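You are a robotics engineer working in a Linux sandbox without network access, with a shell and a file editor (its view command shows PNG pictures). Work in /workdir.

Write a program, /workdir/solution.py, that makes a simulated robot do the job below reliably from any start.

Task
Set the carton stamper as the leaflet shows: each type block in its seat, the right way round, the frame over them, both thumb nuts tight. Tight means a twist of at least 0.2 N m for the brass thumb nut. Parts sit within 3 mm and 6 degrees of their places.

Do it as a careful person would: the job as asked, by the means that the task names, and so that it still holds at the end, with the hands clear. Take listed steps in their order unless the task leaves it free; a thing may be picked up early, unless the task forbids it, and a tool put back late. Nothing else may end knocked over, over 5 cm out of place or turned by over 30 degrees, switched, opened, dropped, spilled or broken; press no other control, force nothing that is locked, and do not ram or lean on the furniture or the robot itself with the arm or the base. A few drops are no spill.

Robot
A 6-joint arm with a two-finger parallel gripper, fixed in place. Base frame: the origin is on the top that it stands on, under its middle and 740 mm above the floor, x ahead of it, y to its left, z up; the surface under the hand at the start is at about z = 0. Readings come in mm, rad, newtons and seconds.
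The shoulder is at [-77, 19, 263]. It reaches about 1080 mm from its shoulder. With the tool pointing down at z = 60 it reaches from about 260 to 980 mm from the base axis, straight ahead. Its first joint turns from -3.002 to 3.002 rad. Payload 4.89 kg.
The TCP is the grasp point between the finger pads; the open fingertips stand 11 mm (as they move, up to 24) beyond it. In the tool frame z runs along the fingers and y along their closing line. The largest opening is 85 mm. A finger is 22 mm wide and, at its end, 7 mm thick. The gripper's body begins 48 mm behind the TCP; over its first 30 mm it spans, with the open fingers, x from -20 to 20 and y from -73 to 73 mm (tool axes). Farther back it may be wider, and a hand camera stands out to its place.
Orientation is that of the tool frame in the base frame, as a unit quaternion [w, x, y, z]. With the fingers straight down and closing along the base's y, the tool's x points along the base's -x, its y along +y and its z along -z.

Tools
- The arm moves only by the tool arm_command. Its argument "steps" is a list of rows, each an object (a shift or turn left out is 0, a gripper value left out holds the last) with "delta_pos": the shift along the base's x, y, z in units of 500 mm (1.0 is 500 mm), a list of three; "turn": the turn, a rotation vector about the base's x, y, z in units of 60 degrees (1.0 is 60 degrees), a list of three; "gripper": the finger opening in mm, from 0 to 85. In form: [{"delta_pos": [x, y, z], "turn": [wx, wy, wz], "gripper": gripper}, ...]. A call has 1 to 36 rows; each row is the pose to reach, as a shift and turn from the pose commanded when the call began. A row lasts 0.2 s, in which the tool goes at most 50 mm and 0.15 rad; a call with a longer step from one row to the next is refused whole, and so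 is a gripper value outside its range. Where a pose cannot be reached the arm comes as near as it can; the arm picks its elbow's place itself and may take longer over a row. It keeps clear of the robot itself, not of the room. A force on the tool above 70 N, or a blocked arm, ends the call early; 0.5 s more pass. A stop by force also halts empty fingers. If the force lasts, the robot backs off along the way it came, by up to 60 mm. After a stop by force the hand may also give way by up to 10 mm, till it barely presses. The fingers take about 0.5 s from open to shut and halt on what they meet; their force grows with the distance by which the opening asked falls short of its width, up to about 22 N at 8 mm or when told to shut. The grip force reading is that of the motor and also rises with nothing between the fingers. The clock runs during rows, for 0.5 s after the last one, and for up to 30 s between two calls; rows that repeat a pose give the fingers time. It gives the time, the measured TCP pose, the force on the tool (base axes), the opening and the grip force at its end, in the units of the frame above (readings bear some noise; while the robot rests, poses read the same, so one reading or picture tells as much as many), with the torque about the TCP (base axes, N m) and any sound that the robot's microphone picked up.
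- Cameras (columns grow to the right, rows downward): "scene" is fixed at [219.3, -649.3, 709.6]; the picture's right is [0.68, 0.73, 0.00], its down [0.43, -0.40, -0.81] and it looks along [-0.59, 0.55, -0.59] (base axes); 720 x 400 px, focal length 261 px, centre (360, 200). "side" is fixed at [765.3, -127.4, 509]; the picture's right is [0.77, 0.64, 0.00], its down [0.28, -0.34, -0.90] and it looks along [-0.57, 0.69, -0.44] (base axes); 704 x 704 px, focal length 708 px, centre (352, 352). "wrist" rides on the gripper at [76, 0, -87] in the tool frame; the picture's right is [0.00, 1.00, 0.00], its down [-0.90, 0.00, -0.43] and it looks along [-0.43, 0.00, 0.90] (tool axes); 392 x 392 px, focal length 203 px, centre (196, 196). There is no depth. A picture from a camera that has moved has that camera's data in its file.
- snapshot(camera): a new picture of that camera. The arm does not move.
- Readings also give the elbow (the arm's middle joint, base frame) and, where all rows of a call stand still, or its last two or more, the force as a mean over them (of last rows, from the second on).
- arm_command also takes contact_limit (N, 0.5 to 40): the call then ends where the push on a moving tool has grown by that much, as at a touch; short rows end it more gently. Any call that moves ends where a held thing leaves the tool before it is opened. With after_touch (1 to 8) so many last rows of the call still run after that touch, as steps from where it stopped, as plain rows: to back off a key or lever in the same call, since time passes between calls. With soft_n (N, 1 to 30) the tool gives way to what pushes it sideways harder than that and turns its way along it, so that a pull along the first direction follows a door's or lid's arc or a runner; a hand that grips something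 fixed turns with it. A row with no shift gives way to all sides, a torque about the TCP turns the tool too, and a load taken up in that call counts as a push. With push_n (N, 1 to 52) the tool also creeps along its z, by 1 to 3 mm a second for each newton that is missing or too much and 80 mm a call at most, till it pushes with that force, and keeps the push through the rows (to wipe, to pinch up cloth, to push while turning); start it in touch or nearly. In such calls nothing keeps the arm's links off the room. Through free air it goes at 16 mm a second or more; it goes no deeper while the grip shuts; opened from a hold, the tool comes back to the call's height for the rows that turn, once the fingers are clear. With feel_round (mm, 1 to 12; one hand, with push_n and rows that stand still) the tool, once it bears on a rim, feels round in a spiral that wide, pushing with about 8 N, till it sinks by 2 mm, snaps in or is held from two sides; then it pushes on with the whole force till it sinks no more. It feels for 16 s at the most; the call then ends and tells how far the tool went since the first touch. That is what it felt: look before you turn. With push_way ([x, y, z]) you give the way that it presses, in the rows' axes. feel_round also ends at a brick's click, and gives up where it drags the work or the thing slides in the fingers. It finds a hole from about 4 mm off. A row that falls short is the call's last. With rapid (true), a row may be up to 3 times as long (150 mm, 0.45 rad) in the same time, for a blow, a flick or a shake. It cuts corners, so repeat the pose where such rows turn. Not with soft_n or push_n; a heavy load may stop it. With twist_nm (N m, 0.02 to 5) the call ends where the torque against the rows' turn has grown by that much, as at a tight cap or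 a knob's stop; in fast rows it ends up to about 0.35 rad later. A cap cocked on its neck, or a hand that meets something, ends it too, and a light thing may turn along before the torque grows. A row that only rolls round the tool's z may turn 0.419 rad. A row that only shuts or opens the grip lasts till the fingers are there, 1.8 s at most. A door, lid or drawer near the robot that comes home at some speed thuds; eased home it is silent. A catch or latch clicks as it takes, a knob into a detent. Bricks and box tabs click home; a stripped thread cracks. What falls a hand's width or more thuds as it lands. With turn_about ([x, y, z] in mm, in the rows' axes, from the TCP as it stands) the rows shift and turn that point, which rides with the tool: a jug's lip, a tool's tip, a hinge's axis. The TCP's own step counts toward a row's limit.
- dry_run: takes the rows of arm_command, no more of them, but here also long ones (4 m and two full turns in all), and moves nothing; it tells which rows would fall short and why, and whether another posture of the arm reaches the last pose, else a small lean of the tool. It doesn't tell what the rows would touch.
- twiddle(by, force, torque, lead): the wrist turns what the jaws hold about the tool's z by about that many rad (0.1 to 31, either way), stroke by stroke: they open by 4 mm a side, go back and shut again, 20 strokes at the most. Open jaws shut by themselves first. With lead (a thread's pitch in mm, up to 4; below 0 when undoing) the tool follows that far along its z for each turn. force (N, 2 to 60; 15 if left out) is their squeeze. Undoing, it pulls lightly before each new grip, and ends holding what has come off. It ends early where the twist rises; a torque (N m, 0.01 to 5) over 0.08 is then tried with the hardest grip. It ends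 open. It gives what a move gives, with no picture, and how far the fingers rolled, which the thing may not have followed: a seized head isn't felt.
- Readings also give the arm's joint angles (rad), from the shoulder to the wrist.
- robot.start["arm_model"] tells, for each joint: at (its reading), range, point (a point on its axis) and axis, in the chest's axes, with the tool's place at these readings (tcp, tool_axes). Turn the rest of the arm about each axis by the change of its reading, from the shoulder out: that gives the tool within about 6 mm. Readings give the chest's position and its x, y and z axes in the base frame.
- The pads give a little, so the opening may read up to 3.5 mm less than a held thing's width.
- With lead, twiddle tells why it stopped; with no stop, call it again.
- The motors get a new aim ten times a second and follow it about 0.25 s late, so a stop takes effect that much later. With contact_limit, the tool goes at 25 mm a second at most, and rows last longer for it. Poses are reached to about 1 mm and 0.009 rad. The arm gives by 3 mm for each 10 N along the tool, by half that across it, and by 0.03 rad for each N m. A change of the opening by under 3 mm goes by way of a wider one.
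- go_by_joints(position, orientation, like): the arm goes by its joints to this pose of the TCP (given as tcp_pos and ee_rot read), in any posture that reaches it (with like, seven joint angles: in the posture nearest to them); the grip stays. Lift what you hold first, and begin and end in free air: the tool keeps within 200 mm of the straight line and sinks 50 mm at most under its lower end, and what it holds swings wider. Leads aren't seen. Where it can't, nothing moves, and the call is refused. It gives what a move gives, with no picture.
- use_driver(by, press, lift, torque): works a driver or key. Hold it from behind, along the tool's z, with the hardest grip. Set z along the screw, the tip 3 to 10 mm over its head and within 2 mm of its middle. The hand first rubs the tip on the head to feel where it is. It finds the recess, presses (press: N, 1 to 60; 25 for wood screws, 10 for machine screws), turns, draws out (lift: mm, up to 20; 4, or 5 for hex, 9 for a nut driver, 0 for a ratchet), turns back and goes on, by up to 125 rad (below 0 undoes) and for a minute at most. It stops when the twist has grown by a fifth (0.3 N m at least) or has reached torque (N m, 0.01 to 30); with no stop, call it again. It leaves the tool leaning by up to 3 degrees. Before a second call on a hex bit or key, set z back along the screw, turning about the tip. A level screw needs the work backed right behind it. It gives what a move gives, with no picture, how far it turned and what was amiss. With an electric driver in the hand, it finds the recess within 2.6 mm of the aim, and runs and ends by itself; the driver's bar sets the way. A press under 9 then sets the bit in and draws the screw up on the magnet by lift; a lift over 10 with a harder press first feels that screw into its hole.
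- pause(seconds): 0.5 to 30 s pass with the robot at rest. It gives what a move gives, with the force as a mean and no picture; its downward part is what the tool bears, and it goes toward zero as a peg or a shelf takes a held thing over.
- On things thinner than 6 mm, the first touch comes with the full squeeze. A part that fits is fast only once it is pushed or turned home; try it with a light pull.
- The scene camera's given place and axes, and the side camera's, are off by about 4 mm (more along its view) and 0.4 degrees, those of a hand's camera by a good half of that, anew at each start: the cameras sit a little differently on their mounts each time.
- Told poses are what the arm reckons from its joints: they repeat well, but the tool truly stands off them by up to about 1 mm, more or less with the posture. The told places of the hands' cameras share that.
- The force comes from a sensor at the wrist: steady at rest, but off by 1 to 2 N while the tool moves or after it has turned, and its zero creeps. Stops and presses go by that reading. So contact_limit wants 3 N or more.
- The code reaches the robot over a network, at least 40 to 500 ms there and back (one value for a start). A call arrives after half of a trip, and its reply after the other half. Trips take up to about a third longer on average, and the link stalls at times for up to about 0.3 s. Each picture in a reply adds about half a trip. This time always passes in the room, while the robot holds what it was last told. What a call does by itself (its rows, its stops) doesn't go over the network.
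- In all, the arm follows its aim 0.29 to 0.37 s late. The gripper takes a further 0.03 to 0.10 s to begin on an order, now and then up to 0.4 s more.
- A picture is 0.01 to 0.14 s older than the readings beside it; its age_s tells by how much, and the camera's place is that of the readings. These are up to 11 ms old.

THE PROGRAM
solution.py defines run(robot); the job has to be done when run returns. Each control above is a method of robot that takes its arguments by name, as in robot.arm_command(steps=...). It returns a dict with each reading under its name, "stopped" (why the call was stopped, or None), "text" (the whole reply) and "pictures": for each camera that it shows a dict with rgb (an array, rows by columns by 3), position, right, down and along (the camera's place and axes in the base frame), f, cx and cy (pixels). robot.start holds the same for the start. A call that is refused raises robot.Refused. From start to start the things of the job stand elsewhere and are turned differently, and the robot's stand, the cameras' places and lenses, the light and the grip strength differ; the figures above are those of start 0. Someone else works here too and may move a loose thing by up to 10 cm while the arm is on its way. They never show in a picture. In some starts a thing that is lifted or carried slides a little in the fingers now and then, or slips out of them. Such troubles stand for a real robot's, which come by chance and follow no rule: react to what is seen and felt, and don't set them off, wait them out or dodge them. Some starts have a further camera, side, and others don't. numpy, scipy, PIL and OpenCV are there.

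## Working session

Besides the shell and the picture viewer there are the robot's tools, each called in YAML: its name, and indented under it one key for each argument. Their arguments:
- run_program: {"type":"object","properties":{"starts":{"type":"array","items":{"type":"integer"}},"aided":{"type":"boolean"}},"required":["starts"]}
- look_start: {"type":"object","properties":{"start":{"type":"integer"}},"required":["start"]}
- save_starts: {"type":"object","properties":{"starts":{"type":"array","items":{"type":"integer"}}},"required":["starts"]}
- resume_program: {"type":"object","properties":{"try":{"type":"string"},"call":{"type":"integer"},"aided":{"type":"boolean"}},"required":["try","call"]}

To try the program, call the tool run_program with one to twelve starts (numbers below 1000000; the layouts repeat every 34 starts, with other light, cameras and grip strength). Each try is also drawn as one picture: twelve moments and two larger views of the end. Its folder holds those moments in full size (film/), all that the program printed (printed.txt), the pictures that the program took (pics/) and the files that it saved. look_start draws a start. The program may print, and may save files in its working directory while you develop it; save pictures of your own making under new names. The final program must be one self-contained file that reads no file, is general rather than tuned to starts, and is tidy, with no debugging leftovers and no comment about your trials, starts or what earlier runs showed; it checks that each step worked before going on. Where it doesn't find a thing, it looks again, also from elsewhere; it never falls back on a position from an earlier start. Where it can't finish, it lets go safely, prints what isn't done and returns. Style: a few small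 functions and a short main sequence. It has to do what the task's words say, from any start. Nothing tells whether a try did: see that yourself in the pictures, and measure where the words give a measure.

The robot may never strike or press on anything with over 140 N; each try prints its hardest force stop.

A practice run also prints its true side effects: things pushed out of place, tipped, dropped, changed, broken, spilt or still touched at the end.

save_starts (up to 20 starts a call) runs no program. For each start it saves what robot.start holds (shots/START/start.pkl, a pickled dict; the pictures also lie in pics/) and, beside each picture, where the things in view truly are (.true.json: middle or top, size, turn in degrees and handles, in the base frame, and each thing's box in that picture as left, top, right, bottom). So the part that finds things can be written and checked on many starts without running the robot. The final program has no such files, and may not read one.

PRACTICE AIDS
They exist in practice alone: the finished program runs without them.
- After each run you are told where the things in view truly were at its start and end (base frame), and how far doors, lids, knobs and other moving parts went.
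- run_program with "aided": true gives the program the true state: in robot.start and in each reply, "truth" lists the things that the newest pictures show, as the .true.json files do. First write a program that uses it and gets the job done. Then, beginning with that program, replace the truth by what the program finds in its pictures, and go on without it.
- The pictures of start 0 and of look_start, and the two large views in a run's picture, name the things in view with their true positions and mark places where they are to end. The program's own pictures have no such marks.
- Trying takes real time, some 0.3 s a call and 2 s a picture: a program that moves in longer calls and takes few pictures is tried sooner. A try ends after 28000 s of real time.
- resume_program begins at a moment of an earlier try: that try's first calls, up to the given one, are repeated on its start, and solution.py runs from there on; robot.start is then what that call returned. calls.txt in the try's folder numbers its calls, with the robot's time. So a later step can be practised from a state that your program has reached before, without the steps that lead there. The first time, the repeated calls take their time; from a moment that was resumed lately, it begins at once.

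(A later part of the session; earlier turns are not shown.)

run_program:
  starts: [1,6,11,14,19,22,24,25,33,21,13,10]
  aided: true

```text
start 1: the program ran to its end; ended at 133 s after 97 calls; force stops 0; side effects: none; picture: runs/013_start1/film.png
truly, at the start (base frame, mm): steel stamp plate middle [205.0, 448.0, 19.0], turned -15.0 degrees; arrows block middle [-50.0, 728.0, 16.0], turned -21.0 degrees; letter t block middle [254.0, 664.0, 21.0], turned 90.0 degrees; letter o block middle [188.0, 616.0, 21.0], turned 90.0 degrees; letter l block middle [188.0, 760.0, 21.0], turned 90.0 degrees; figure five block middle [254.0, 616.0, 21.0], turned 90.0 degrees; figure three block middle [188.0, 712.0, 21.0], turned 90.0 degrees; figure seven block middle [254.0, 760.0, 21.0], turned 90.0 degrees; figure two block middle [122.0, 616.0, 21.0], turned 90.0 degrees; figure four block middle [254.0, 712.0, 21.0], turned 90.0 degrees; silver clamping frame middle [159.0, 213.0, 27.0], turned 90.0 degrees; brass thumb nut middle [389.0, 207.0, 7.0], turned -49.0 degrees; brass thumb nut middle [400.0, 311.0, 7.0], turned 134.0 degrees
truly, at the end (base frame, mm): steel stamp plate middle [205.0, 448.0, 19.0], turned -15.0 degrees; arrows block middle [-50.0, 728.0, 16.0], turned -21.0 degrees; letter t block middle [254.0, 664.0, 21.0], turned 90.0 degrees; letter o block middle [188.0, 616.0, 21.0], turned 90.0 degrees; letter l block middle [188.0, 760.0, 21.0], turned 90.0 degrees; figure five block middle [254.0, 616.0, 21.0], turned 90.0 degrees; figure three block middle [188.0, 712.0, 21.0], turned 90.0 degrees; figure seven block middle [254.0, 760.0, 21.0], turned 90.0 degrees; figure two block middle [122.0, 616.0, 21.0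], turned 90.0 degrees; figure four block middle [254.0, 712.0, 21.0], turned 90.0 degrees; silver clamping frame middle [159.0, 213.0, 27.0], turned 90.0 degrees; brass thumb nut middle [389.0, 207.0, 7.0], turned -49.0 degrees; brass thumb nut middle [400.0, 311.0, 7.0], turned 134.0 degrees; wooden parts board middle [197.0, 214.0, 9.0], turned 90.0 degrees; carton stamper leaflet middle [-93.0, 368.0, 133.0], turned 102.0 degrees; figure one block middle [188.0, 664.0, 21.0], turned 90.0 degrees
23.5 132.7

start 6: the program ran to its end; ended at 134 s after 94 calls; force stops 0; side effects: none; picture: runs/013_start6/film.png
truly, at the start (base frame, mm): steel stamp plate middle [371.0, 432.0, 19.0], turned -158.0 degrees; arrows block middle [116.0, 750.0, 21.0], turned 90.0 degrees; letter t block middle [248.0, 678.0, 21.0], turned 90.0 degrees; letter o block middle [181.0, 630.0, 21.0], turned 90.0 degrees; letter l block middle [182.0, 774.0, 21.0], turned 90.0 degrees; figure five block middle [400.0, 582.0, 16.0], turned -83.0 degrees; figure three block middle [182.0, 726.0, 21.0], turned 90.0 degrees; figure seven block middle [248.0, 774.0, 21.0], turned 90.0 degrees; figure two block middle [61.0, 465.0, 16.0], turned -124.0 degrees; figure four block middle [248.0, 726.0, 21.0], turned 90.0 degrees; silver clamping frame middle [162.0, 210.0, 27.0], turned 90.0 degrees; brass thumb nut middle [302.0, 159.0, 10.0], turned -10.0 degrees; brass thumb nut middle [292.0, 298.0, 15.0], turned 140.0 degrees; wooden parts board middle [200.0, 210.0, 9.0], turned 90.0 degrees
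truly, at the end (base frame, mm): steel stamp plate middle [371.0, 432.0, 19.0], turned -158.0 degrees; arrows block middle [116.0, 750.0, 21.0], turned 90.0 degrees; letter t block middle [248.0, 678.0, 21.0], turned 90.0 degrees; letter o block middle [181.0, 630.0, 21.0], turned 90.0 degrees; letter l block middle [182.0, 774.0, 21.0], turned 90.0 degrees; figure five block middle [400.0, 582.0, 16.0], turned -83.0 degrees; figure three block middle [182.0, 726.0, 21.0], turned 90.0 degrees; figure seven block middle [248.0, 774.0, 21.0], turned 90.0 degrees; figure two block middle [61.0, 465.0, 16.0], turned -124.0 degrees; figure four block middle [248.0, 726.0, 21.0], turned 90.0 degrees; silver clamping frame middle [162.0, 210.0, 27.0], turned 90.0 degrees; brass thumb nut middle [302.0, 159.0, 10.0], turned -10.0 degrees; brass thumb nut middle [292.0, 298.0, 15.0], turned 140.0 degrees; wooden parts board middle [200.0, 210.0, 9.0], turned 90.0 degrees; carton stamper leaflet middle [-104.0, 441.0, 133.0], turned 96.0 degrees; figure one block middle [182.0, 678.0, 21.0], turned 90.0 degrees
29.0 133.9

start 11: the program ran to its end; ended at 145 s after 94 calls; force stops 0; side effects: none; picture: runs/013_start11/film.png
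truly, at the start (base frame, mm): steel stamp plate middle [350.0, 455.0, 19.0], turned 3.0 degrees; arrows block middle [118.0, 765.0, 21.0], turned -179.0 degrees; letter t block middle [256.0, 664.0, 21.0], turned 90.0 degrees; letter o block middle [206.0, 571.0, 16.0], turned -92.0 degrees; letter l block middle [190.0, 771.0, 21.0], turned 91.0 degrees; figure five block middle [340.0, 591.0, 16.0], turned -82.0 degrees; figure three block middle [190.0, 712.0, 21.0], turned 90.0 degrees; figure seven block middle [256.0, 760.0, 21.0], turned 90.0 degrees; figure two block middle [135.0, 523.0, 16.0], turned -9.0 degrees; figure four block middle [256.0, 712.0, 21.0], turned 90.0 degrees; silver clamping frame middle [162.0, 210.0, 27.0], turned 90.0 degrees; brass thumb nut middle [393.0, 266.0, 7.0], turned -21.0 degrees; brass thumb nut middle [302.0, 315.0, 10.0], turned 109.0 degrees; figure one block middle [190.0, 664.0, 21.0], turned 90.0 degrees; wooden type tray middle [190.0, 688.0, 6.0], turned 90.0 degrees; carton stamper leaflet middle [-50.0, 406.0, 133.0], turned 95.0 degrees
truly, at the end (base frame, mm): steel stamp plate middle [350.0, 455.0, 19.0], turned 3.0 degrees; arrows block middle [118.0, 765.0, 21.0], turned -179.0 degrees; letter t block middle [256.0, 664.0, 21.0], turned 90.0 degrees; letter o block middle [206.0, 571.0, 16.0], turned -92.0 degrees; letter l block middle [190.0, 771.0, 21.0], turned 91.0 degrees; figure five block middle [340.0, 591.0, 16.0], turned -82.0 degrees; figure three block middle [190.0, 712.0, 21.0], turned 90.0 degrees; figure seven block middle [256.0, 760.0, 21.0], turned 90.0 degrees; figure two block middle [135.0, 523.0, 16.0], turned -9.0 degrees; figure four block middle [256.0, 712.0, 21.0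], turned 90.0 degrees; silver clamping frame middle [162.0, 210.0, 27.0], turned 90.0 degrees; brass thumb nut middle [393.0, 266.0, 7.0], turned -21.0 degrees; brass thumb nut middle [302.0, 315.0, 10.0], turned 109.0 degrees; wooden parts board middle [200.0, 210.0, 9.0], turned 90.0 degrees; carton stamper leaflet middle [-50.0, 406.0, 133.0], turned 95.0 degrees; figure one block middle [190.0, 664.0, 21.0], turned 90.0 degrees
32.4 144.8

start 14: the program ran to its end; ended at 143 s after 97 calls; force stops 0; side effects: none; picture: runs/013_start14/film.png
truly, at the start (base frame, mm): steel stamp plate middle [192.0, 451.0, 19.0], turned 1.0 degrees; arrows block middle [3.0, 740.0, 16.0], turned 72.0 degrees; letter t block middle [262.0, 672.0, 21.0], turned 90.0 degrees; letter o block middle [195.0, 625.0, 21.0], turned 90.0 degrees; letter l block middle [190.0, 775.0, 21.0], turned 75.0 degrees; figure five block middle [261.0, 624.0, 21.0], turned 90.0 degrees; figure three block middle [142.0, 709.0, 21.0], turned -58.0 degrees; figure seven block middle [262.0, 768.0, 21.0], turned 90.0 degrees; figure two block middle [103.0, 556.0, 16.0], turned 21.0 degrees; figure four block middle [262.0, 720.0, 21.0], turned 90.0 degrees; silver clamping frame middle [162.0, 210.0, 27.0], turned 90.0 degrees; brass thumb nut middle [338.0, 223.0, 7.0], turned 105.0 degrees; brass thumb nut middle [304.0, 339.0, 7.0], turned 160.0 degrees; figure one block middle [196.0, 673.0, 21.0], turned 90.0 degrees; wooden type tray middle [196.0, 697.0, 6.0], turned 90.0 degrees; carton stamper leaflet middle [-72.0, 471.0, 133.0], turned 91.0 degrees
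truly, at the end (base frame, mm): steel stamp plate middle [192.0, 451.0, 19.0], turned 1.0 degrees; arrows block middle [3.0, 740.0, 16.0], turned 72.0 degrees; letter t block middle [262.0, 672.0, 21.0], turned 90.0 degrees; letter o block middle [195.0, 625.0, 21.0], turned 90.0 degrees; letter l block middle [190.0, 775.0, 21.0], turned 75.0 degrees; figure five block middle [261.0, 624.0, 21.0], turned 90.0 degrees; figure three block middle [142.0, 709.0, 21.0], turned -58.0 degrees; figure seven block middle [262.0, 768.0, 21.0], turned 90.0 degrees; figure two block middle [103.0, 556.0, 16.0], turned 21.0 degrees; figure four block middle [262.0, 720.0, 21.0], turned 90.0 degrees; silver clamping frame middle [162.0, 210.0, 27.0], turned 90.0 degrees; brass thumb nut middle [338.0, 223.0, 7.0], turned 105.0 degrees; brass thumb nut middle [304.0, 339.0, 7.0], turned 160.0 degrees; wooden parts board middle [200.0, 210.0, 9.0], turned 90.0 degrees; carton stamper leaflet middle [-72.0, 471.0, 133.0], turned 91.0 degrees; figure one block middle [196.0, 673.0, 21.0], turned 90.0 degrees
15.8 143.3

start 19: the program ran to its end; ended at 139 s after 94 calls; force stops 0; side effects: none; picture: runs/013_start19/film.png
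truly, at the start (base frame, mm): steel stamp plate middle [301.0, 484.0, 19.0], turned 14.0 degrees; arrows block middle [131.0, 745.0, 21.0], turned 92.0 degrees; letter t block middle [265.0, 677.0, 21.0], turned 92.0 degrees; letter o block middle [142.0, 509.0, 16.0], turned -32.0 degrees; letter l block middle [196.0, 771.0, 21.0], turned 92.0 degrees; figure five block middle [266.0, 629.0, 21.0], turned 92.0 degrees; figure three block middle [198.0, 723.0, 21.0], turned 92.0 degrees; figure seven block middle [262.0, 773.0, 21.0], turned 92.0 degrees; figure two block middle [124.0, 415.0, 16.0], turned 170.0 degrees; figure four block middle [263.0, 725.0, 21.0], turned 92.0 degrees; silver clamping frame middle [162.0, 210.0, 27.0], turned 90.0 degrees; brass thumb nut middle [252.0, 179.0, 15.0], turned -39.0 degrees; brass thumb nut middle [404.0, 345.0, 7.0], turned 174.0 degrees; carton stamper leaflet middle [-107.0, 431.0, 133.0], turned 86.0 degrees; wooden parts board middle [200.0, 210.0, 9.0], turned 90.0 degrees
truly, at the end (base frame, mm): steel stamp plate middle [301.0, 484.0, 19.0], turned 14.0 degrees; arrows block middle [131.0, 745.0, 21.0], turned 92.0 degrees; letter t block middle [265.0, 677.0, 21.0], turned 92.0 degrees; letter o block middle [142.0, 509.0, 16.0], turned -32.0 degrees; letter l block middle [196.0, 771.0, 21.0], turned 92.0 degrees; figure five block middle [266.0, 629.0, 21.0], turned 92.0 degrees; figure three block middle [198.0, 723.0, 21.0], turned 92.0 degrees; figure seven block middle [262.0, 773.0, 21.0], turned 92.0 degrees; figure two block middle [124.0, 415.0, 16.0], turned 170.0 degrees; figure four block middle [263.0, 725.0, 21.0], turned 92.0 degrees; silver clamping frame middle [162.0, 210.0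, 27.0], turned 90.0 degrees; brass thumb nut middle [252.0, 179.0, 15.0], turned -39.0 degrees; brass thumb nut middle [404.0, 345.0, 7.0], turned 174.0 degrees; wooden parts board middle [200.0, 210.0, 9.0], turned 90.0 degrees; carton stamper leaflet middle [-107.0, 431.0, 133.0], turned 86.0 degrees; figure one block middle [199.0, 675.0, 21.0], turned 92.0 degrees
24.2 139.3

start 22: the program ran to its end; ended at 139 s after 94 calls; force stops 0; side effects: none; picture: runs/013_start22/film.png
truly, at the start (base frame, mm): steel stamp plate middle [172.0, 446.0, 19.0], turned 37.0 degrees; arrows block middle [124.0, 736.0, 21.0], turned 90.0 degrees; letter t block middle [256.0, 664.0, 21.0], turned 90.0 degrees; letter o block middle [190.0, 616.0, 21.0], turned 90.0 degrees; letter l block middle [190.0, 760.0, 21.0], turned 90.0 degrees; figure five block middle [340.0, 582.0, 16.0], turned -18.0 degrees; figure three block middle [190.0, 712.0, 21.0], turned 90.0 degrees; figure seven block middle [323.0, 777.0, 16.0], turned -36.0 degrees; figure two block middle [131.0, 623.0, 21.0], turned -104.0 degrees; figure four block middle [256.0, 712.0, 21.0], turned 90.0 degrees; silver clamping frame middle [162.0, 210.0, 27.0], turned 90.0 degrees; brass thumb nut middle [306.0, 137.0, 8.0], turned -4.0 degrees; brass thumb nut middle [304.0, 285.0, 8.0], turned -14.0 degrees; figure one block middle [190.0, 664.0, 21.0], turned 90.0 degrees; wooden type tray middle [190.0, 688.0, 6.0], turned 90.0 degrees; carton stamper leaflet middle [-93.0, 490.0, 133.0], turned 81.0 degrees
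truly, at the end (base frame, mm): steel stamp plate middle [172.0, 446.0, 19.0], turned 37.0 degrees; arrows block middle [124.0, 736.0, 21.0], turned 90.0 degrees; letter t block middle [256.0, 664.0, 21.0], turned 90.0 degrees; letter o block middle [190.0, 616.0, 21.0], turned 90.0 degrees; letter l block middle [218.0, 748.0, 21.0], turned 87.0 degrees; figure five block middle [340.0, 582.0, 16.0], turned -18.0 degrees; figure three block middle [190.0, 712.0, 21.0], turned 90.0 degrees; figure seven block middle [323.0, 777.0, 16.0], turned -36.0 degrees; figure two block middle [131.0, 623.0, 21.0], turned -104.0 degrees; figure four block middle [256.0, 712.0, 21.0], turned 90.0 degrees; silver clamping frame middle [162.0, 210.0, 27.0], turned 90.0 degrees; brass thumb nut middle [306.0, 137.0, 8.0], turned -4.0 degrees; brass thumb nut middle [304.0, 285.0, 8.0], turned -14.0 degrees; wooden parts board middle [200.0, 210.0, 9.0], turned 90.0 degrees; carton stamper leaflet middle [-93.0, 490.0, 133.0], turned 81.0 degrees; figure one block middle [190.0, 664.0, 21.0], turned 90.0 degrees
32.2 138.8

start 24: the program ran to its end; ended at 145 s after 94 calls; force stops 0; side effects: none; picture: runs/013_start24/film.png
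truly, at the start (base frame, mm): steel stamp plate middle [246.0, 456.0, 19.0], turned -36.0 degrees; arrows block middle [122.0, 736.0, 21.0], turned 90.0 degrees; letter t block middle [268.0, 665.0, 21.0], turned -143.0 degrees; letter o block middle [188.0, 616.0, 21.0], turned 90.0 degrees; letter l block middle [188.0, 760.0, 21.0], turned 90.0 degrees; figure five block middle [376.0, 613.0, 16.0], turned 97.0 degrees; figure three block middle [188.0, 712.0, 21.0], turned 90.0 degrees; figure seven block middle [447.0, 706.0, 16.0], turned 168.0 degrees; figure two block middle [122.0, 616.0, 21.0], turned 90.0 degrees; figure four block middle [254.0, 712.0, 21.0], turned 90.0 degrees; silver clamping frame middle [159.0, 207.0, 27.0], turned 84.0 degrees; brass thumb nut middle [274.0, 98.0, 15.0], turned -94.0 degrees; brass thumb nut middle [266.0, 265.0, 15.0], turned -96.0 degrees
truly, at the end (base frame, mm): steel stamp plate middle [246.0, 456.0, 19.0], turned -36.0 degrees; arrows block middle [122.0, 736.0, 21.0], turned 90.0 degrees; letter t block middle [268.0, 665.0, 21.0], turned -143.0 degrees; letter o block middle [188.0, 616.0, 21.0], turned 90.0 degrees; letter l block middle [188.0, 760.0, 21.0], turned 90.0 degrees; figure five block middle [376.0, 613.0, 16.0], turned 97.0 degrees; figure three block middle [188.0, 712.0, 21.0], turned 90.0 degrees; figure seven block middle [447.0, 706.0, 16.0], turned 168.0 degrees; figure two block middle [122.0, 616.0, 21.0], turned 90.0 degrees; figure four block middle [254.0, 712.0, 21.0], turned 90.0 degrees; silver clamping frame middle [159.0, 207.0, 27.0], turned 84.0 degrees; brass thumb nut middle [274.0, 98.0, 15.0], turned -94.0 degrees; brass thumb nut middle [266.0, 265.0, 15.0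], turned -96.0 degrees; wooden parts board middle [196.0, 203.0, 9.0], turned 84.0 degrees; carton stamper leaflet middle [-80.0, 375.0, 133.0], turned 84.0 degrees; figure one block middle [188.0, 664.0, 21.0], turned 90.0 degrees
short brass thumb nut 15
19.9 145.3

start 25: the program ran to its end; ended at 159 s after 94 calls; force stops 0; side effects: none; picture: runs/013_start25/film.png
truly, at the start (base frame, mm): steel stamp plate middle [218.0, 449.0, 19.0], turned 93.0 degrees; arrows block middle [175.0, 619.0, 21.0], turned 63.0 degrees; letter t block middle [214.0, 754.0, 21.0], turned 180.0 degrees; letter o block middle [262.0, 688.0, 21.0], turned 180.0 degrees; letter l block middle [118.0, 688.0, 21.0], turned 180.0 degrees; figure five block middle [380.0, 603.0, 16.0], turned -8.0 degrees; figure three block middle [166.0, 688.0, 21.0], turned 180.0 degrees; figure seven block middle [118.0, 754.0, 21.0], turned 180.0 degrees; figure two block middle [104.0, 543.0, 16.0], turned 56.0 degrees; figure four block middle [333.0, 753.0, 16.0], turned -86.0 degrees; silver clamping frame middle [162.0, 210.0, 27.0], turned 90.0 degrees; brass thumb nut middle [244.0, 132.0, 15.0], turned -80.0 degrees; brass thumb nut middle [348.0, 362.0, 7.0], turned -131.0 degrees; wooden parts board middle [200.0, 210.0, 9.0], turned 90.0 degrees; figure one block middle [214.0, 688.0, 21.0], turned 180.0 degrees; wooden type tray middle [190.0, 688.0, 6.0], turned 180.0 degrees
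truly, at the end (base frame, mm): steel stamp plate middle [218.0, 449.0, 19.0], turned 93.0 degrees; arrows block middle [175.0, 619.0, 21.0], turned 63.0 degrees; letter t block middle [214.0, 754.0, 21.0], turned 180.0 degrees; letter o block middle [262.0, 688.0, 21.0], turned 180.0 degrees; letter l block middle [118.0, 688.0, 21.0], turned 180.0 degrees; figure five block middle [380.0, 603.0, 16.0], turned -8.0 degrees; figure three block middle [166.0, 688.0, 21.0], turned 180.0 degrees; figure seven block middle [118.0, 754.0, 21.0], turned 180.0 degrees; figure two block middle [104.0, 543.0, 16.0], turned 56.0 degrees; figure four block middle [333.0, 753.0, 16.0], turned -86.0 degrees; silver clamping frame middle [162.0, 210.0, 27.0], turned 90.0 degrees; brass thumb nut middle [244.0, 132.0, 15.0], turned -80.0 degrees; brass thumb nut middle [348.0, 362.0, 7.0], turned -131.0 degrees; wooden parts board middle [200.0, 210.0, 9.0], turned 90.0 degrees; carton stamper leaflet middle [-89.0, 493.0, 133.0], turned 80.0 degrees; figure one block middle [214.0, 688.0, 21.0], turned 180.0 degrees
short brass thumb nut 15
36.2 159.0

start 33: the program ran to its end; ended at 186 s after 100 calls; force stops 0; side effects: none; picture: runs/013_start33/film.png
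truly, at the start (base frame, mm): steel stamp plate middle [140.0, 494.0, 19.0], turned 135.0 degrees; arrows block middle [157.0, 756.0, 16.0], turned 53.0 degrees; letter t block middle [297.0, 571.0, 21.0], turned 45.0 degrees; letter o block middle [216.0, 584.0, 21.0], turned 45.0 degrees; letter l block middle [318.0, 686.0, 21.0], turned 45.0 degrees; figure five block middle [263.0, 537.0, 21.0], turned 45.0 degrees; figure three block middle [255.0, 678.0, 21.0], turned 79.0 degrees; figure seven block middle [365.0, 639.0, 21.0], turned 45.0 degrees; figure two block middle [192.0, 652.0, 21.0], turned 125.0 degrees; figure four block middle [331.0, 605.0, 21.0], turned 45.0 degrees; silver clamping frame middle [-123.0, 287.0, 27.0], turned 70.0 degrees; brass thumb nut middle [22.0, 257.0, 7.0], turned 41.0 degrees; brass thumb nut middle [89.0, 362.0, 7.0], turned 120.0 degrees; carton stamper leaflet middle [-126.0, 604.0, 133.0], turned 45.0 degrees; wooden parts board middle [-88.0, 273.0, 9.0], turned 70.0 degrees; figure one block middle [250.0, 618.0, 21.0], turned 45.0 degrees
truly, at the end (base frame, mm): steel stamp plate middle [140.0, 494.0, 19.0], turned 135.0 degrees; arrows block middle [157.0, 756.0, 16.0], turned 53.0 degrees; letter t block middle [297.0, 571.0, 21.0], turned 45.0 degrees; letter o block middle [216.0, 584.0, 21.0], turned 45.0 degrees; letter l block middle [318.0, 686.0, 21.0], turned 45.0 degrees; figure five block middle [263.0, 537.0, 21.0], turned 45.0 degrees; figure three block middle [255.0, 678.0, 21.0], turned 79.0 degrees; figure seven block middle [365.0, 639.0, 21.0], turned 45.0 degrees; figure two block middle [192.0, 652.0, 21.0], turned 125.0 degrees; figure four block middle [331.0, 605.0, 21.0],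 turned 45.0 degrees; silver clamping frame middle [-123.0, 287.0, 27.0], turned 70.0 degrees; brass thumb nut middle [22.0, 257.0, 7.0], turned 41.0 degrees; brass thumb nut middle [89.0, 362.0, 7.0], turned 120.0 degrees; figure one block middle [250.0, 618.0, 21.0], turned 45.0 degrees; carton stamper leaflet middle [-126.0, 604.0, 133.0], turned 45.0 degrees; wooden type tray middle [267.0, 635.0, 6.0], turned 45.0 degrees
35.5 186.0

start 21: the program ran to its end; ended at 148 s after 97 calls; force stops 0; side effects: none; picture: runs/013_start21/film.png
truly, at the start (base frame, mm): steel stamp plate middle [379.0, 492.0, 19.0], turned -180.0 degrees; arrows block middle [16.0, 752.0, 16.0], turned 72.0 degrees; letter t block middle [256.0, 664.0, 21.0], turned 90.0 degrees; letter o block middle [190.0, 616.0, 21.0], turned 90.0 degrees; letter l block middle [190.0, 760.0, 21.0], turned 90.0 degrees; figure five block middle [338.0, 659.0, 16.0], turned 152.0 degrees; figure three block middle [170.0, 714.0, 21.0], turned 170.0 degrees; figure seven block middle [256.0, 760.0, 21.0], turned 90.0 degrees; figure two block middle [135.0, 648.0, 21.0], turned -165.0 degrees; figure four block middle [235.0, 717.0, 21.0], turned 96.0 degrees; silver clamping frame middle [162.0, 210.0, 27.0], turned 90.0 degrees; brass thumb nut middle [246.0, 177.0, 15.0], turned 76.0 degrees; brass thumb nut middle [400.0, 294.0, 7.0], turned 99.0 degrees; wooden parts board middle [200.0, 210.0, 9.0], turned 90.0 degrees; figure one block middle [190.0, 664.0, 21.0], turned 90.0 degrees; wooden type tray middle [190.0, 688.0, 6.0], turned 90.0 degrees
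truly, at the end (base frame, mm): steel stamp plate middle [379.0, 492.0, 19.0], turned -180.0 degrees; arrows block middle [16.0, 752.0, 16.0], turned 72.0 degrees; letter t block middle [256.0, 664.0, 21.0], turned 90.0 degrees; letter o block middle [190.0, 616.0, 21.0], turned 90.0 degrees; letter l block middle [190.0, 760.0, 21.0], turned 90.0 degrees; figure five block middle [338.0, 659.0, 16.0], turned 152.0 degrees; figure three block middle [170.0, 714.0, 21.0], turned 170.0 degrees; figure seven block middle [256.0, 760.0, 21.0], turned 90.0 degrees; figure two block middle [135.0, 648.0, 21.0], turned -165.0 degrees; figure four block middle [235.0, 717.0, 21.0], turned 96.0 degrees; silver clamping frame middle [162.0, 210.0, 27.0], turned 90.0 degrees; brass thumb nut middle [246.0, 177.0, 15.0], turned 76.0 degrees; brass thumb nut middle [400.0, 294.0, 7.0], turned 99.0 degrees; wooden parts board middle [200.0, 210.0, 9.0], turned 90.0 degrees; carton stamper leaflet middle [-84.0, 402.0, 133.0], turned 101.0 degrees; figure one block middle [190.0, 664.0, 21.0], turned 90.0 degrees
16.7 147.7

start 13: the program ran to its end; ended at 149 s after 97 calls; force stops 0; side effects: none; picture: runs/013_start13/film.png
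truly, at the start (base frame, mm): steel stamp plate middle [192.0, 418.0, 19.0], turned -168.0 degrees; arrows block middle [-41.0, 733.0, 16.0], turned -109.0 degrees; letter t block middle [266.0, 664.0, 21.0], turned 87.0 degrees; letter o block middle [150.0, 624.0, 21.0], turned 166.0 degrees; letter l block middle [205.0, 764.0, 21.0], turned 87.0 degrees; figure five block middle [233.0, 542.0, 16.0], turned -77.0 degrees; figure three block middle [203.0, 716.0, 21.0], turned 87.0 degrees; figure seven block middle [271.0, 760.0, 21.0], turned 87.0 degrees; figure two block middle [79.0, 543.0, 16.0], turned -136.0 degrees; figure four block middle [268.0, 712.0, 21.0], turned 87.0 degrees; silver clamping frame middle [159.0, 204.0, 27.0], turned 88.0 degrees; brass thumb nut middle [402.0, 222.0, 7.0], turned -40.0 degrees; brass thumb nut middle [248.0, 227.0, 15.0], turned 33.0 degrees; wooden parts board middle [197.0, 202.0, 9.0], turned 88.0 degrees; figure one block middle [200.0, 668.0, 21.0], turned 87.0 degrees; wooden type tray middle [201.0, 692.0, 6.0], turned 87.0 degrees
truly, at the end (base frame, mm): steel stamp plate middle [192.0, 418.0, 19.0], turned -168.0 degrees; arrows block middle [-41.0, 733.0, 16.0], turned -109.0 degrees; letter t block middle [266.0, 664.0, 21.0], turned 87.0 degrees; letter o block middle [150.0, 624.0, 21.0], turned 166.0 degrees; letter l block middle [205.0, 764.0, 21.0], turned 87.0 degrees; figure five block middle [233.0, 542.0, 16.0], turned -77.0 degrees; figure three block middle [203.0, 716.0, 21.0], turned 87.0 degrees; figure seven block middle [271.0, 760.0, 21.0], turned 87.0 degrees; figure two block middle [79.0, 543.0, 16.0], turned -136.0 degrees; figure four block middle [268.0, 712.0, 21.0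], turned 87.0 degrees; silver clamping frame middle [159.0, 204.0, 27.0], turned 88.0 degrees; brass thumb nut middle [402.0, 222.0, 7.0], turned -40.0 degrees; brass thumb nut middle [248.0, 227.0, 15.0], turned 33.0 degrees; wooden parts board middle [197.0, 202.0, 9.0], turned 88.0 degrees; carton stamper leaflet middle [-93.0, 385.0, 133.0], turned 95.0 degrees; figure one block middle [200.0, 668.0, 21.0], turned 87.0 degrees
19.9 149.2

start 10: the program ran to its end; ended at 132 s after 94 calls; force stops 0; side effects: none; picture: runs/013_start10/film.png
truly, at the start (base frame, mm): steel stamp plate middle [220.0, 450.0, 19.0], turned 90.0 degrees; arrows block middle [111.0, 749.0, 21.0], turned 89.0 degrees; letter t block middle [242.0, 675.0, 21.0], turned 89.0 degrees; letter o block middle [175.0, 628.0, 21.0], turned 89.0 degrees; letter l block middle [178.0, 772.0, 21.0], turned 89.0 degrees; figure five block middle [425.0, 524.0, 16.0], turned 11.0 degrees; figure three block middle [177.0, 724.0, 21.0], turned 89.0 degrees; figure seven block middle [244.0, 771.0, 21.0], turned 89.0 degrees; figure two block middle [103.0, 426.0, 16.0], turned 160.0 degrees; figure four block middle [243.0, 723.0, 21.0], turned 89.0 degrees; silver clamping frame middle [160.0, 219.0, 27.0], turned 88.0 degrees; brass thumb nut middle [345.0, 248.0, 7.0], turned 79.0 degrees; brass thumb nut middle [289.0, 308.0, 15.0], turned 106.0 degrees; carton stamper leaflet middle [-65.0, 389.0, 133.0], turned 95.0 degrees
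truly, at the end (base frame, mm): steel stamp plate middle [220.0, 450.0, 19.0], turned 90.0 degrees; arrows block middle [111.0, 749.0, 21.0], turned 89.0 degrees; letter t block middle [242.0, 675.0, 21.0], turned 89.0 degrees; letter o block middle [175.0, 628.0, 21.0], turned 89.0 degrees; letter l block middle [178.0, 772.0, 21.0], turned 89.0 degrees; figure five block middle [425.0, 524.0, 16.0], turned 11.0 degrees; figure three block middle [177.0, 724.0, 21.0], turned 89.0 degrees; figure seven block middle [244.0, 771.0, 21.0], turned 89.0 degrees; figure two block middle [103.0, 426.0, 16.0], turned 160.0 degrees; figure four block middle [243.0, 723.0, 21.0], turned 89.0 degrees; silver clamping frame middle [160.0, 219.0, 27.0], turned 88.0 degrees; brass thumb nut middle [345.0, 248.0, 7.0], turned 79.0 degrees; brass thumb nut middle [289.0, 308.0, 15.0], turned 106.0 degrees; wooden parts board middle [198.0, 218.0, 9.0], turned 88.0 degrees; carton stamper leaflet middle [-65.0, 389.0, 133.0], turned 95.0 degrees; figure one block middle [176.0, 676.0, 21.0], turned 89.0 degrees
21.0 132.2
```

```bash
cd /workdir && ls && wc -l src/*.py *.py && cat src/a_geom.py src/b_edges.py src/m_arm.py
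```

```text
base.py
dv.py
mont.py
mount0.pkl
pics
proto.py
proto_common.py
runs
shots
solution.py
src
start0
t1.py
t2.py
t3.py
t4.py
tools_list.py
v
   66 src/a_geom.py
   62 src/b_edges.py
   82 src/m_arm.py
   31 base.py
   18 dv.py
    9 mont.py
   31 proto.py
   15 proto_common.py
  256 solution.py
   60 t1.py
   19 t2.py
   20 t3.py
   38 t4.py
   10 tools_list.py
  717 total
import cv2
import numpy as np
from scipy import ndimage
from scipy.spatial.transform import Rotation

DEG = np.pi / 180


def pose(x=0.0, y=0.0, z=0.0, yaw=0.0):
    return nudge([x, y, z, 0, 0, yaw])


def nudge(six):
    """The 4 x 4 pose of a shift and a rotation vector."""
    out = np.eye(4)
    out[:3, :3] = cv2.Rodrigues(np.array(six[3:], float))[0]
    out[:3, 3] = six[:3]
    return out


def apply(place, points):
    return np.asarray(points, float) @ place[:3, :3].T + place[:3, 3]


inv = np.linalg.inv
norm = np.linalg.norm
def yaw_of(place):
    return np.arctan2(place[1, 0], place[0, 0])

def tip_reach(opening):
    return np.interp(opening, [0, 15, 28, 36, 44, 60, 85], [24, 24.3, 23.8, 23, 22, 19, 11])

class View:
    def __init__(self, picture, hand=None, opening=0.0, mount=np.eye(4)):
        self.rgb = picture["rgb"].astype(np.float32)
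        self.told = np.eye(4)
        axes = np.column_stack([picture[k] for k in ("right", "down", "along")])
        self.told[:3, :3] = Rotation.from_matrix(axes).as_matrix()
        self.told[:3, 3] = picture["position"]
        self.camera = self.told @ mount
        self.focal, self.centre = picture["f"], np.array([picture["cx"], picture["cy"]]) - 0.5
        self.hand = hand
        self.clear = np.ones(self.rgb.shape[:2], np.float32)
        if hand is not None:
            self.clear[262:] = 0
            for side in (-1, 1):
                finger = [(x, side * (opening / 2 + y), z) for x in (-13, 13) for y in (-1, 17)
                          for z in (-30, tip_reach(opening) + 1)]
                hull = cv2.convexHull(self.project(apply(hand, finger)).round().astype(np.int32))
                cv2.fillConvexPoly(self.clear, hull, 0)

    def project(self, points):
        local = apply(inv(self.camera), points)
        return self.centre + self.focal * local[..., :2] / np.maximum(local[..., 2:], 1)

    def ground(self, pixels, z):
        rays = np.insert((np.asarray(pixels) - self.centre) / self.focal, 2, 1, axis=-1) @ self.camera[:3, :3].T
        return self.camera[:3, 3] + rays * (z - self.camera[2, 3]) / np.minimum(rays[..., 2:], -1e-3)

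def sample(image, pixels, how=cv2.INTER_LINEAR):
    flat = np.clip(pixels,-9,9999).reshape(-1, pixels.shape[-2], 2).astype(np.float32)
    return cv2.remap(image, flat, None, how).reshape(pixels.shape[:-1] + image.shape[2:])

def grid(half_x, half_y, step, z=0.0):
    x, y = np.meshgrid(np.arange(-half_x, half_x + step / 2, step), np.arange(half_y, -half_y - step / 2, -step))
    return np.dstack([x, y, np.full_like(x, z, float)])
def rectangle(half_x, half_y, top, wall, y0=0.0, sense=1):
    """Points along the top edges of a box (sense 1) or a window (-1): place, outward normal, wall height."""
    rows = []
    for s in (-1, 1):
        rows += [(x, y0 + s * half_y, top, 0, s * sense, 0, wall) for x in np.arange(3 - half_x, half_x - 2, 4)]
        rows += [(s * half_x, y0 + y, top, s * sense, 0, 0, wall) for y in np.arange(3 - half_y, half_y - 2, 2)]
    return np.array(rows, float)


def circle(radius, top, wall, x0=0.0, sense=1, count=16):
    return np.array([(x0 + radius * np.cos(a), radius * np.sin(a), top, sense * np.cos(a), sense * np.sin(a), 0, wall)
                     for a in np.arange(count) * 2 * np.pi / count])


def match_edges(view, place, model, reach, cue):
    """For the model's points: where, across its edge, the picture has its steepest step."""
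    points, outward = model[:, :3].copy(), model[:, 3:6]
    facing = (((inv(place) @ view.camera)[:3, 3] - points) * outward).sum(1) > 0
    points[facing, 2] -= model[facing, 6]
    pixels = view.project(apply(place, points))
    along = view.project(apply(place, points + np.cross([0, 0, 1], outward))) - pixels
    along /= norm(along, axis=1, keepdims=True) + 1e-9
    across = along[:, ::-1] * [-1, 1]
    offsets = np.arange(-reach - 1, reach + 1.1, 0.25)
    line = pixels[:, None] + offsets[:, None] * across[:, None]
    profile = np.mean([sample(view.rgb, line + k * along[:, None], cv2.INTER_CUBIC) for k in (-1, 0, 1)], axis=0)
    slope = 4 * ndimage.gaussian_filter1d(profile, 2.5, axis=1, order=1, mode="nearest")
    step = norm(slope, axis=2) / 1.7 if cue is None else slope @ cue
    best = (step * np.exp(-(offsets / (reach + 1)) ** 2))[:, 1:-1].argmax(1) + 1
    a, b, c = (step[np.arange(len(best)), best + k] for k in (-1, 0, 1))
    offset = offsets[best] + np.clip(0.125 * (c - a) / np.maximum(2 * b - a - c, 1e-3), -1, 1)
    seen = sample(view.clear, line).min(1) > 0.99
    keep = seen & (b > 5)
    return points[keep], (pixels + offset[:, None] * across)[keep], across[keep], seen.sum()


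def solve(residuals, spread, start=None, scale=0.5, rounds=4):
    """Robust least squares for small parameters, each expected within its spread (0: fixed)."""
    spread = np.asarray(spread, float)
    free = np.diag(spread)[spread > 0]
    x = np.zeros(len(free)) if start is None else start[spread > 0] / spread[spread > 0]
    for _ in range(rounds):
        error = residuals(x @ free)
        slope = np.array([residuals(x @ free + 0.01 * row) - error for row in free]) * 100
        weighted = slope / (scale ** 2 + error ** 2)
        x -= np.linalg.solve(weighted @ slope.T + np.eye(len(x)), weighted @ error + x)
    return x @ free


def edge_errors(views, matches, place):
    return np.concatenate([((v.project(apply(place, points)) - pixels) * across).sum(1)
                           for v, (points, pixels, across, _) in zip(views, matches)])


def fit_edges(views, place, model, spread, cue=None, reaches=(8, 4, 2)):
    """Refine a pose by the model's edges. Gives the pose and the share of visible edges that fit."""
    change = np.zeros(6)
    for reach in reaches:
        matches = [match_edges(v, place @ nudge(change), model, reach, cue) for v in views]
        change = solve(lambda c: edge_errors(views, matches, place @ nudge(c)), spread, change, reach / 4)
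    place = place @ nudge(change)
    return place, (abs(edge_errors(views, matches, place)) < 1).sum() / (sum(m[3] for m in matches) + 5)
def wrap(angle):
    return (angle + np.pi) % (2 * np.pi) - np.pi


def downward(x, y, z, yaw, lean=0.0):
    """A hand pose with the fingers down, leaning about their closing line."""
    return pose(x, y, z, yaw) @ nudge([0, 0, 0, 0, np.pi + lean, 0])


def heading(hand):
    return np.arctan2(-hand[0, 1], hand[1, 1])


def raised(place, by):
    return pose(z=by) @ place


def rotation_vector(matrix):
    return Rotation.from_matrix(matrix[:3, :3]).as_rotvec()


class Arm:
    def __init__(self, robot):
        self.robot = robot
        self.mount = np.eye(4)
        self.note(robot.start)
        self.aim = self.hand

    def note(self, reply):
        self.hand = pose(*reply["tcp_pos"])
        self.hand[:3, :3] = Rotation.from_quat(np.roll(reply["ee_rot"], -1)).as_matrix()
        self.opening, self.joints = reply["grip_width"], reply["joint angles"]
        self.last = reply
        return reply

    def wrist_angle(self, hand):
        """The last joint's angle at a hand pose."""
        def swing(h):
            x, y, _ = apply(h, [0, 0, -242]) - [60, 0, 0]
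            return np.arctan2(y, x) - np.arcsin(min(1, 134 / np.hypot(x, y))) - heading(h)
        return wrap(self.joints[6] + swing(hand) - swing(self.hand))

    def between(self, start, goal):
        """The straight way between two poses, turning as the wrist allows: its function and its turn."""
        turn = wrap(heading(goal) - heading(start))
        turn += 2 * np.pi * round((self.wrist_angle(start) - self.wrist_angle(goal) - turn) / (2 * np.pi))
        tilt = rotation_vector(pose(yaw=-turn) @ goal @ inv(start))

        def at(t):
            place = pose(yaw=turn * t) @ nudge([0, 0, 0, *tilt * t]) @ start
            place[:3, 3] = start[:3, 3] + t * (goal[:3, 3] - start[:3, 3])
            return place
        return at, np.hypot(turn, norm(tilt))

    def send(self, poses, grip=None, **options):
        rows = [{"delta_pos": ((p[:3, 3] - self.aim[:3, 3]) / 500).tolist(),
                 "turn": (rotation_vector(p @ inv(self.aim)) / (60 * DEG)).tolist()} for p in poses]
        if grip is not None:
            rows[0]["gripper"] = float(grip)
        reply = self.note(self.robot.arm_command(steps=rows, **options))
        arrived = not reply["stopped"] and "out of reach" not in reply["text"]
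        self.aim = poses[-1] if arrived and "push_n" not in options else self.hand
        return arrived

    def move(self, goal, step=48.0, **options):
        at, turn = self.between(self.aim, goal)
        length = max(norm(goal[:3, 3] - self.aim[:3, 3]), 335 * turn)
        count = 1.5 * length / step
        legs = int(count // 33) + 1
        ease = np.linspace(0, 1, int(count / legs) + 2)[1:]
        ease = ease ** 2 * (3 - 2 * ease)
        return all(self.send([at((leg + t) / legs) for t in ease], **options) for leg in range(legs))

    def grip(self, opening):
        self.note(self.robot.arm_command(steps=[{"gripper": float(opening)}]))
        return self.opening

    def look(self, tag=''):
        rep = self.robot.snapshot(camera="wrist")
        LOG.append(dict(tag=tag,cam='wrist',pic=rep['pictures']['wrist'],p=self.hand[:3,3].copy(),R=self.hand[:3,:3].copy(),truth=rep.get('truth'),mount=self.mount,last=dict(grip_width=self.opening)))
        return View(rep["pictures"]["wrist"], self.hand, self.opening, self.mount)
LOG=[]
```

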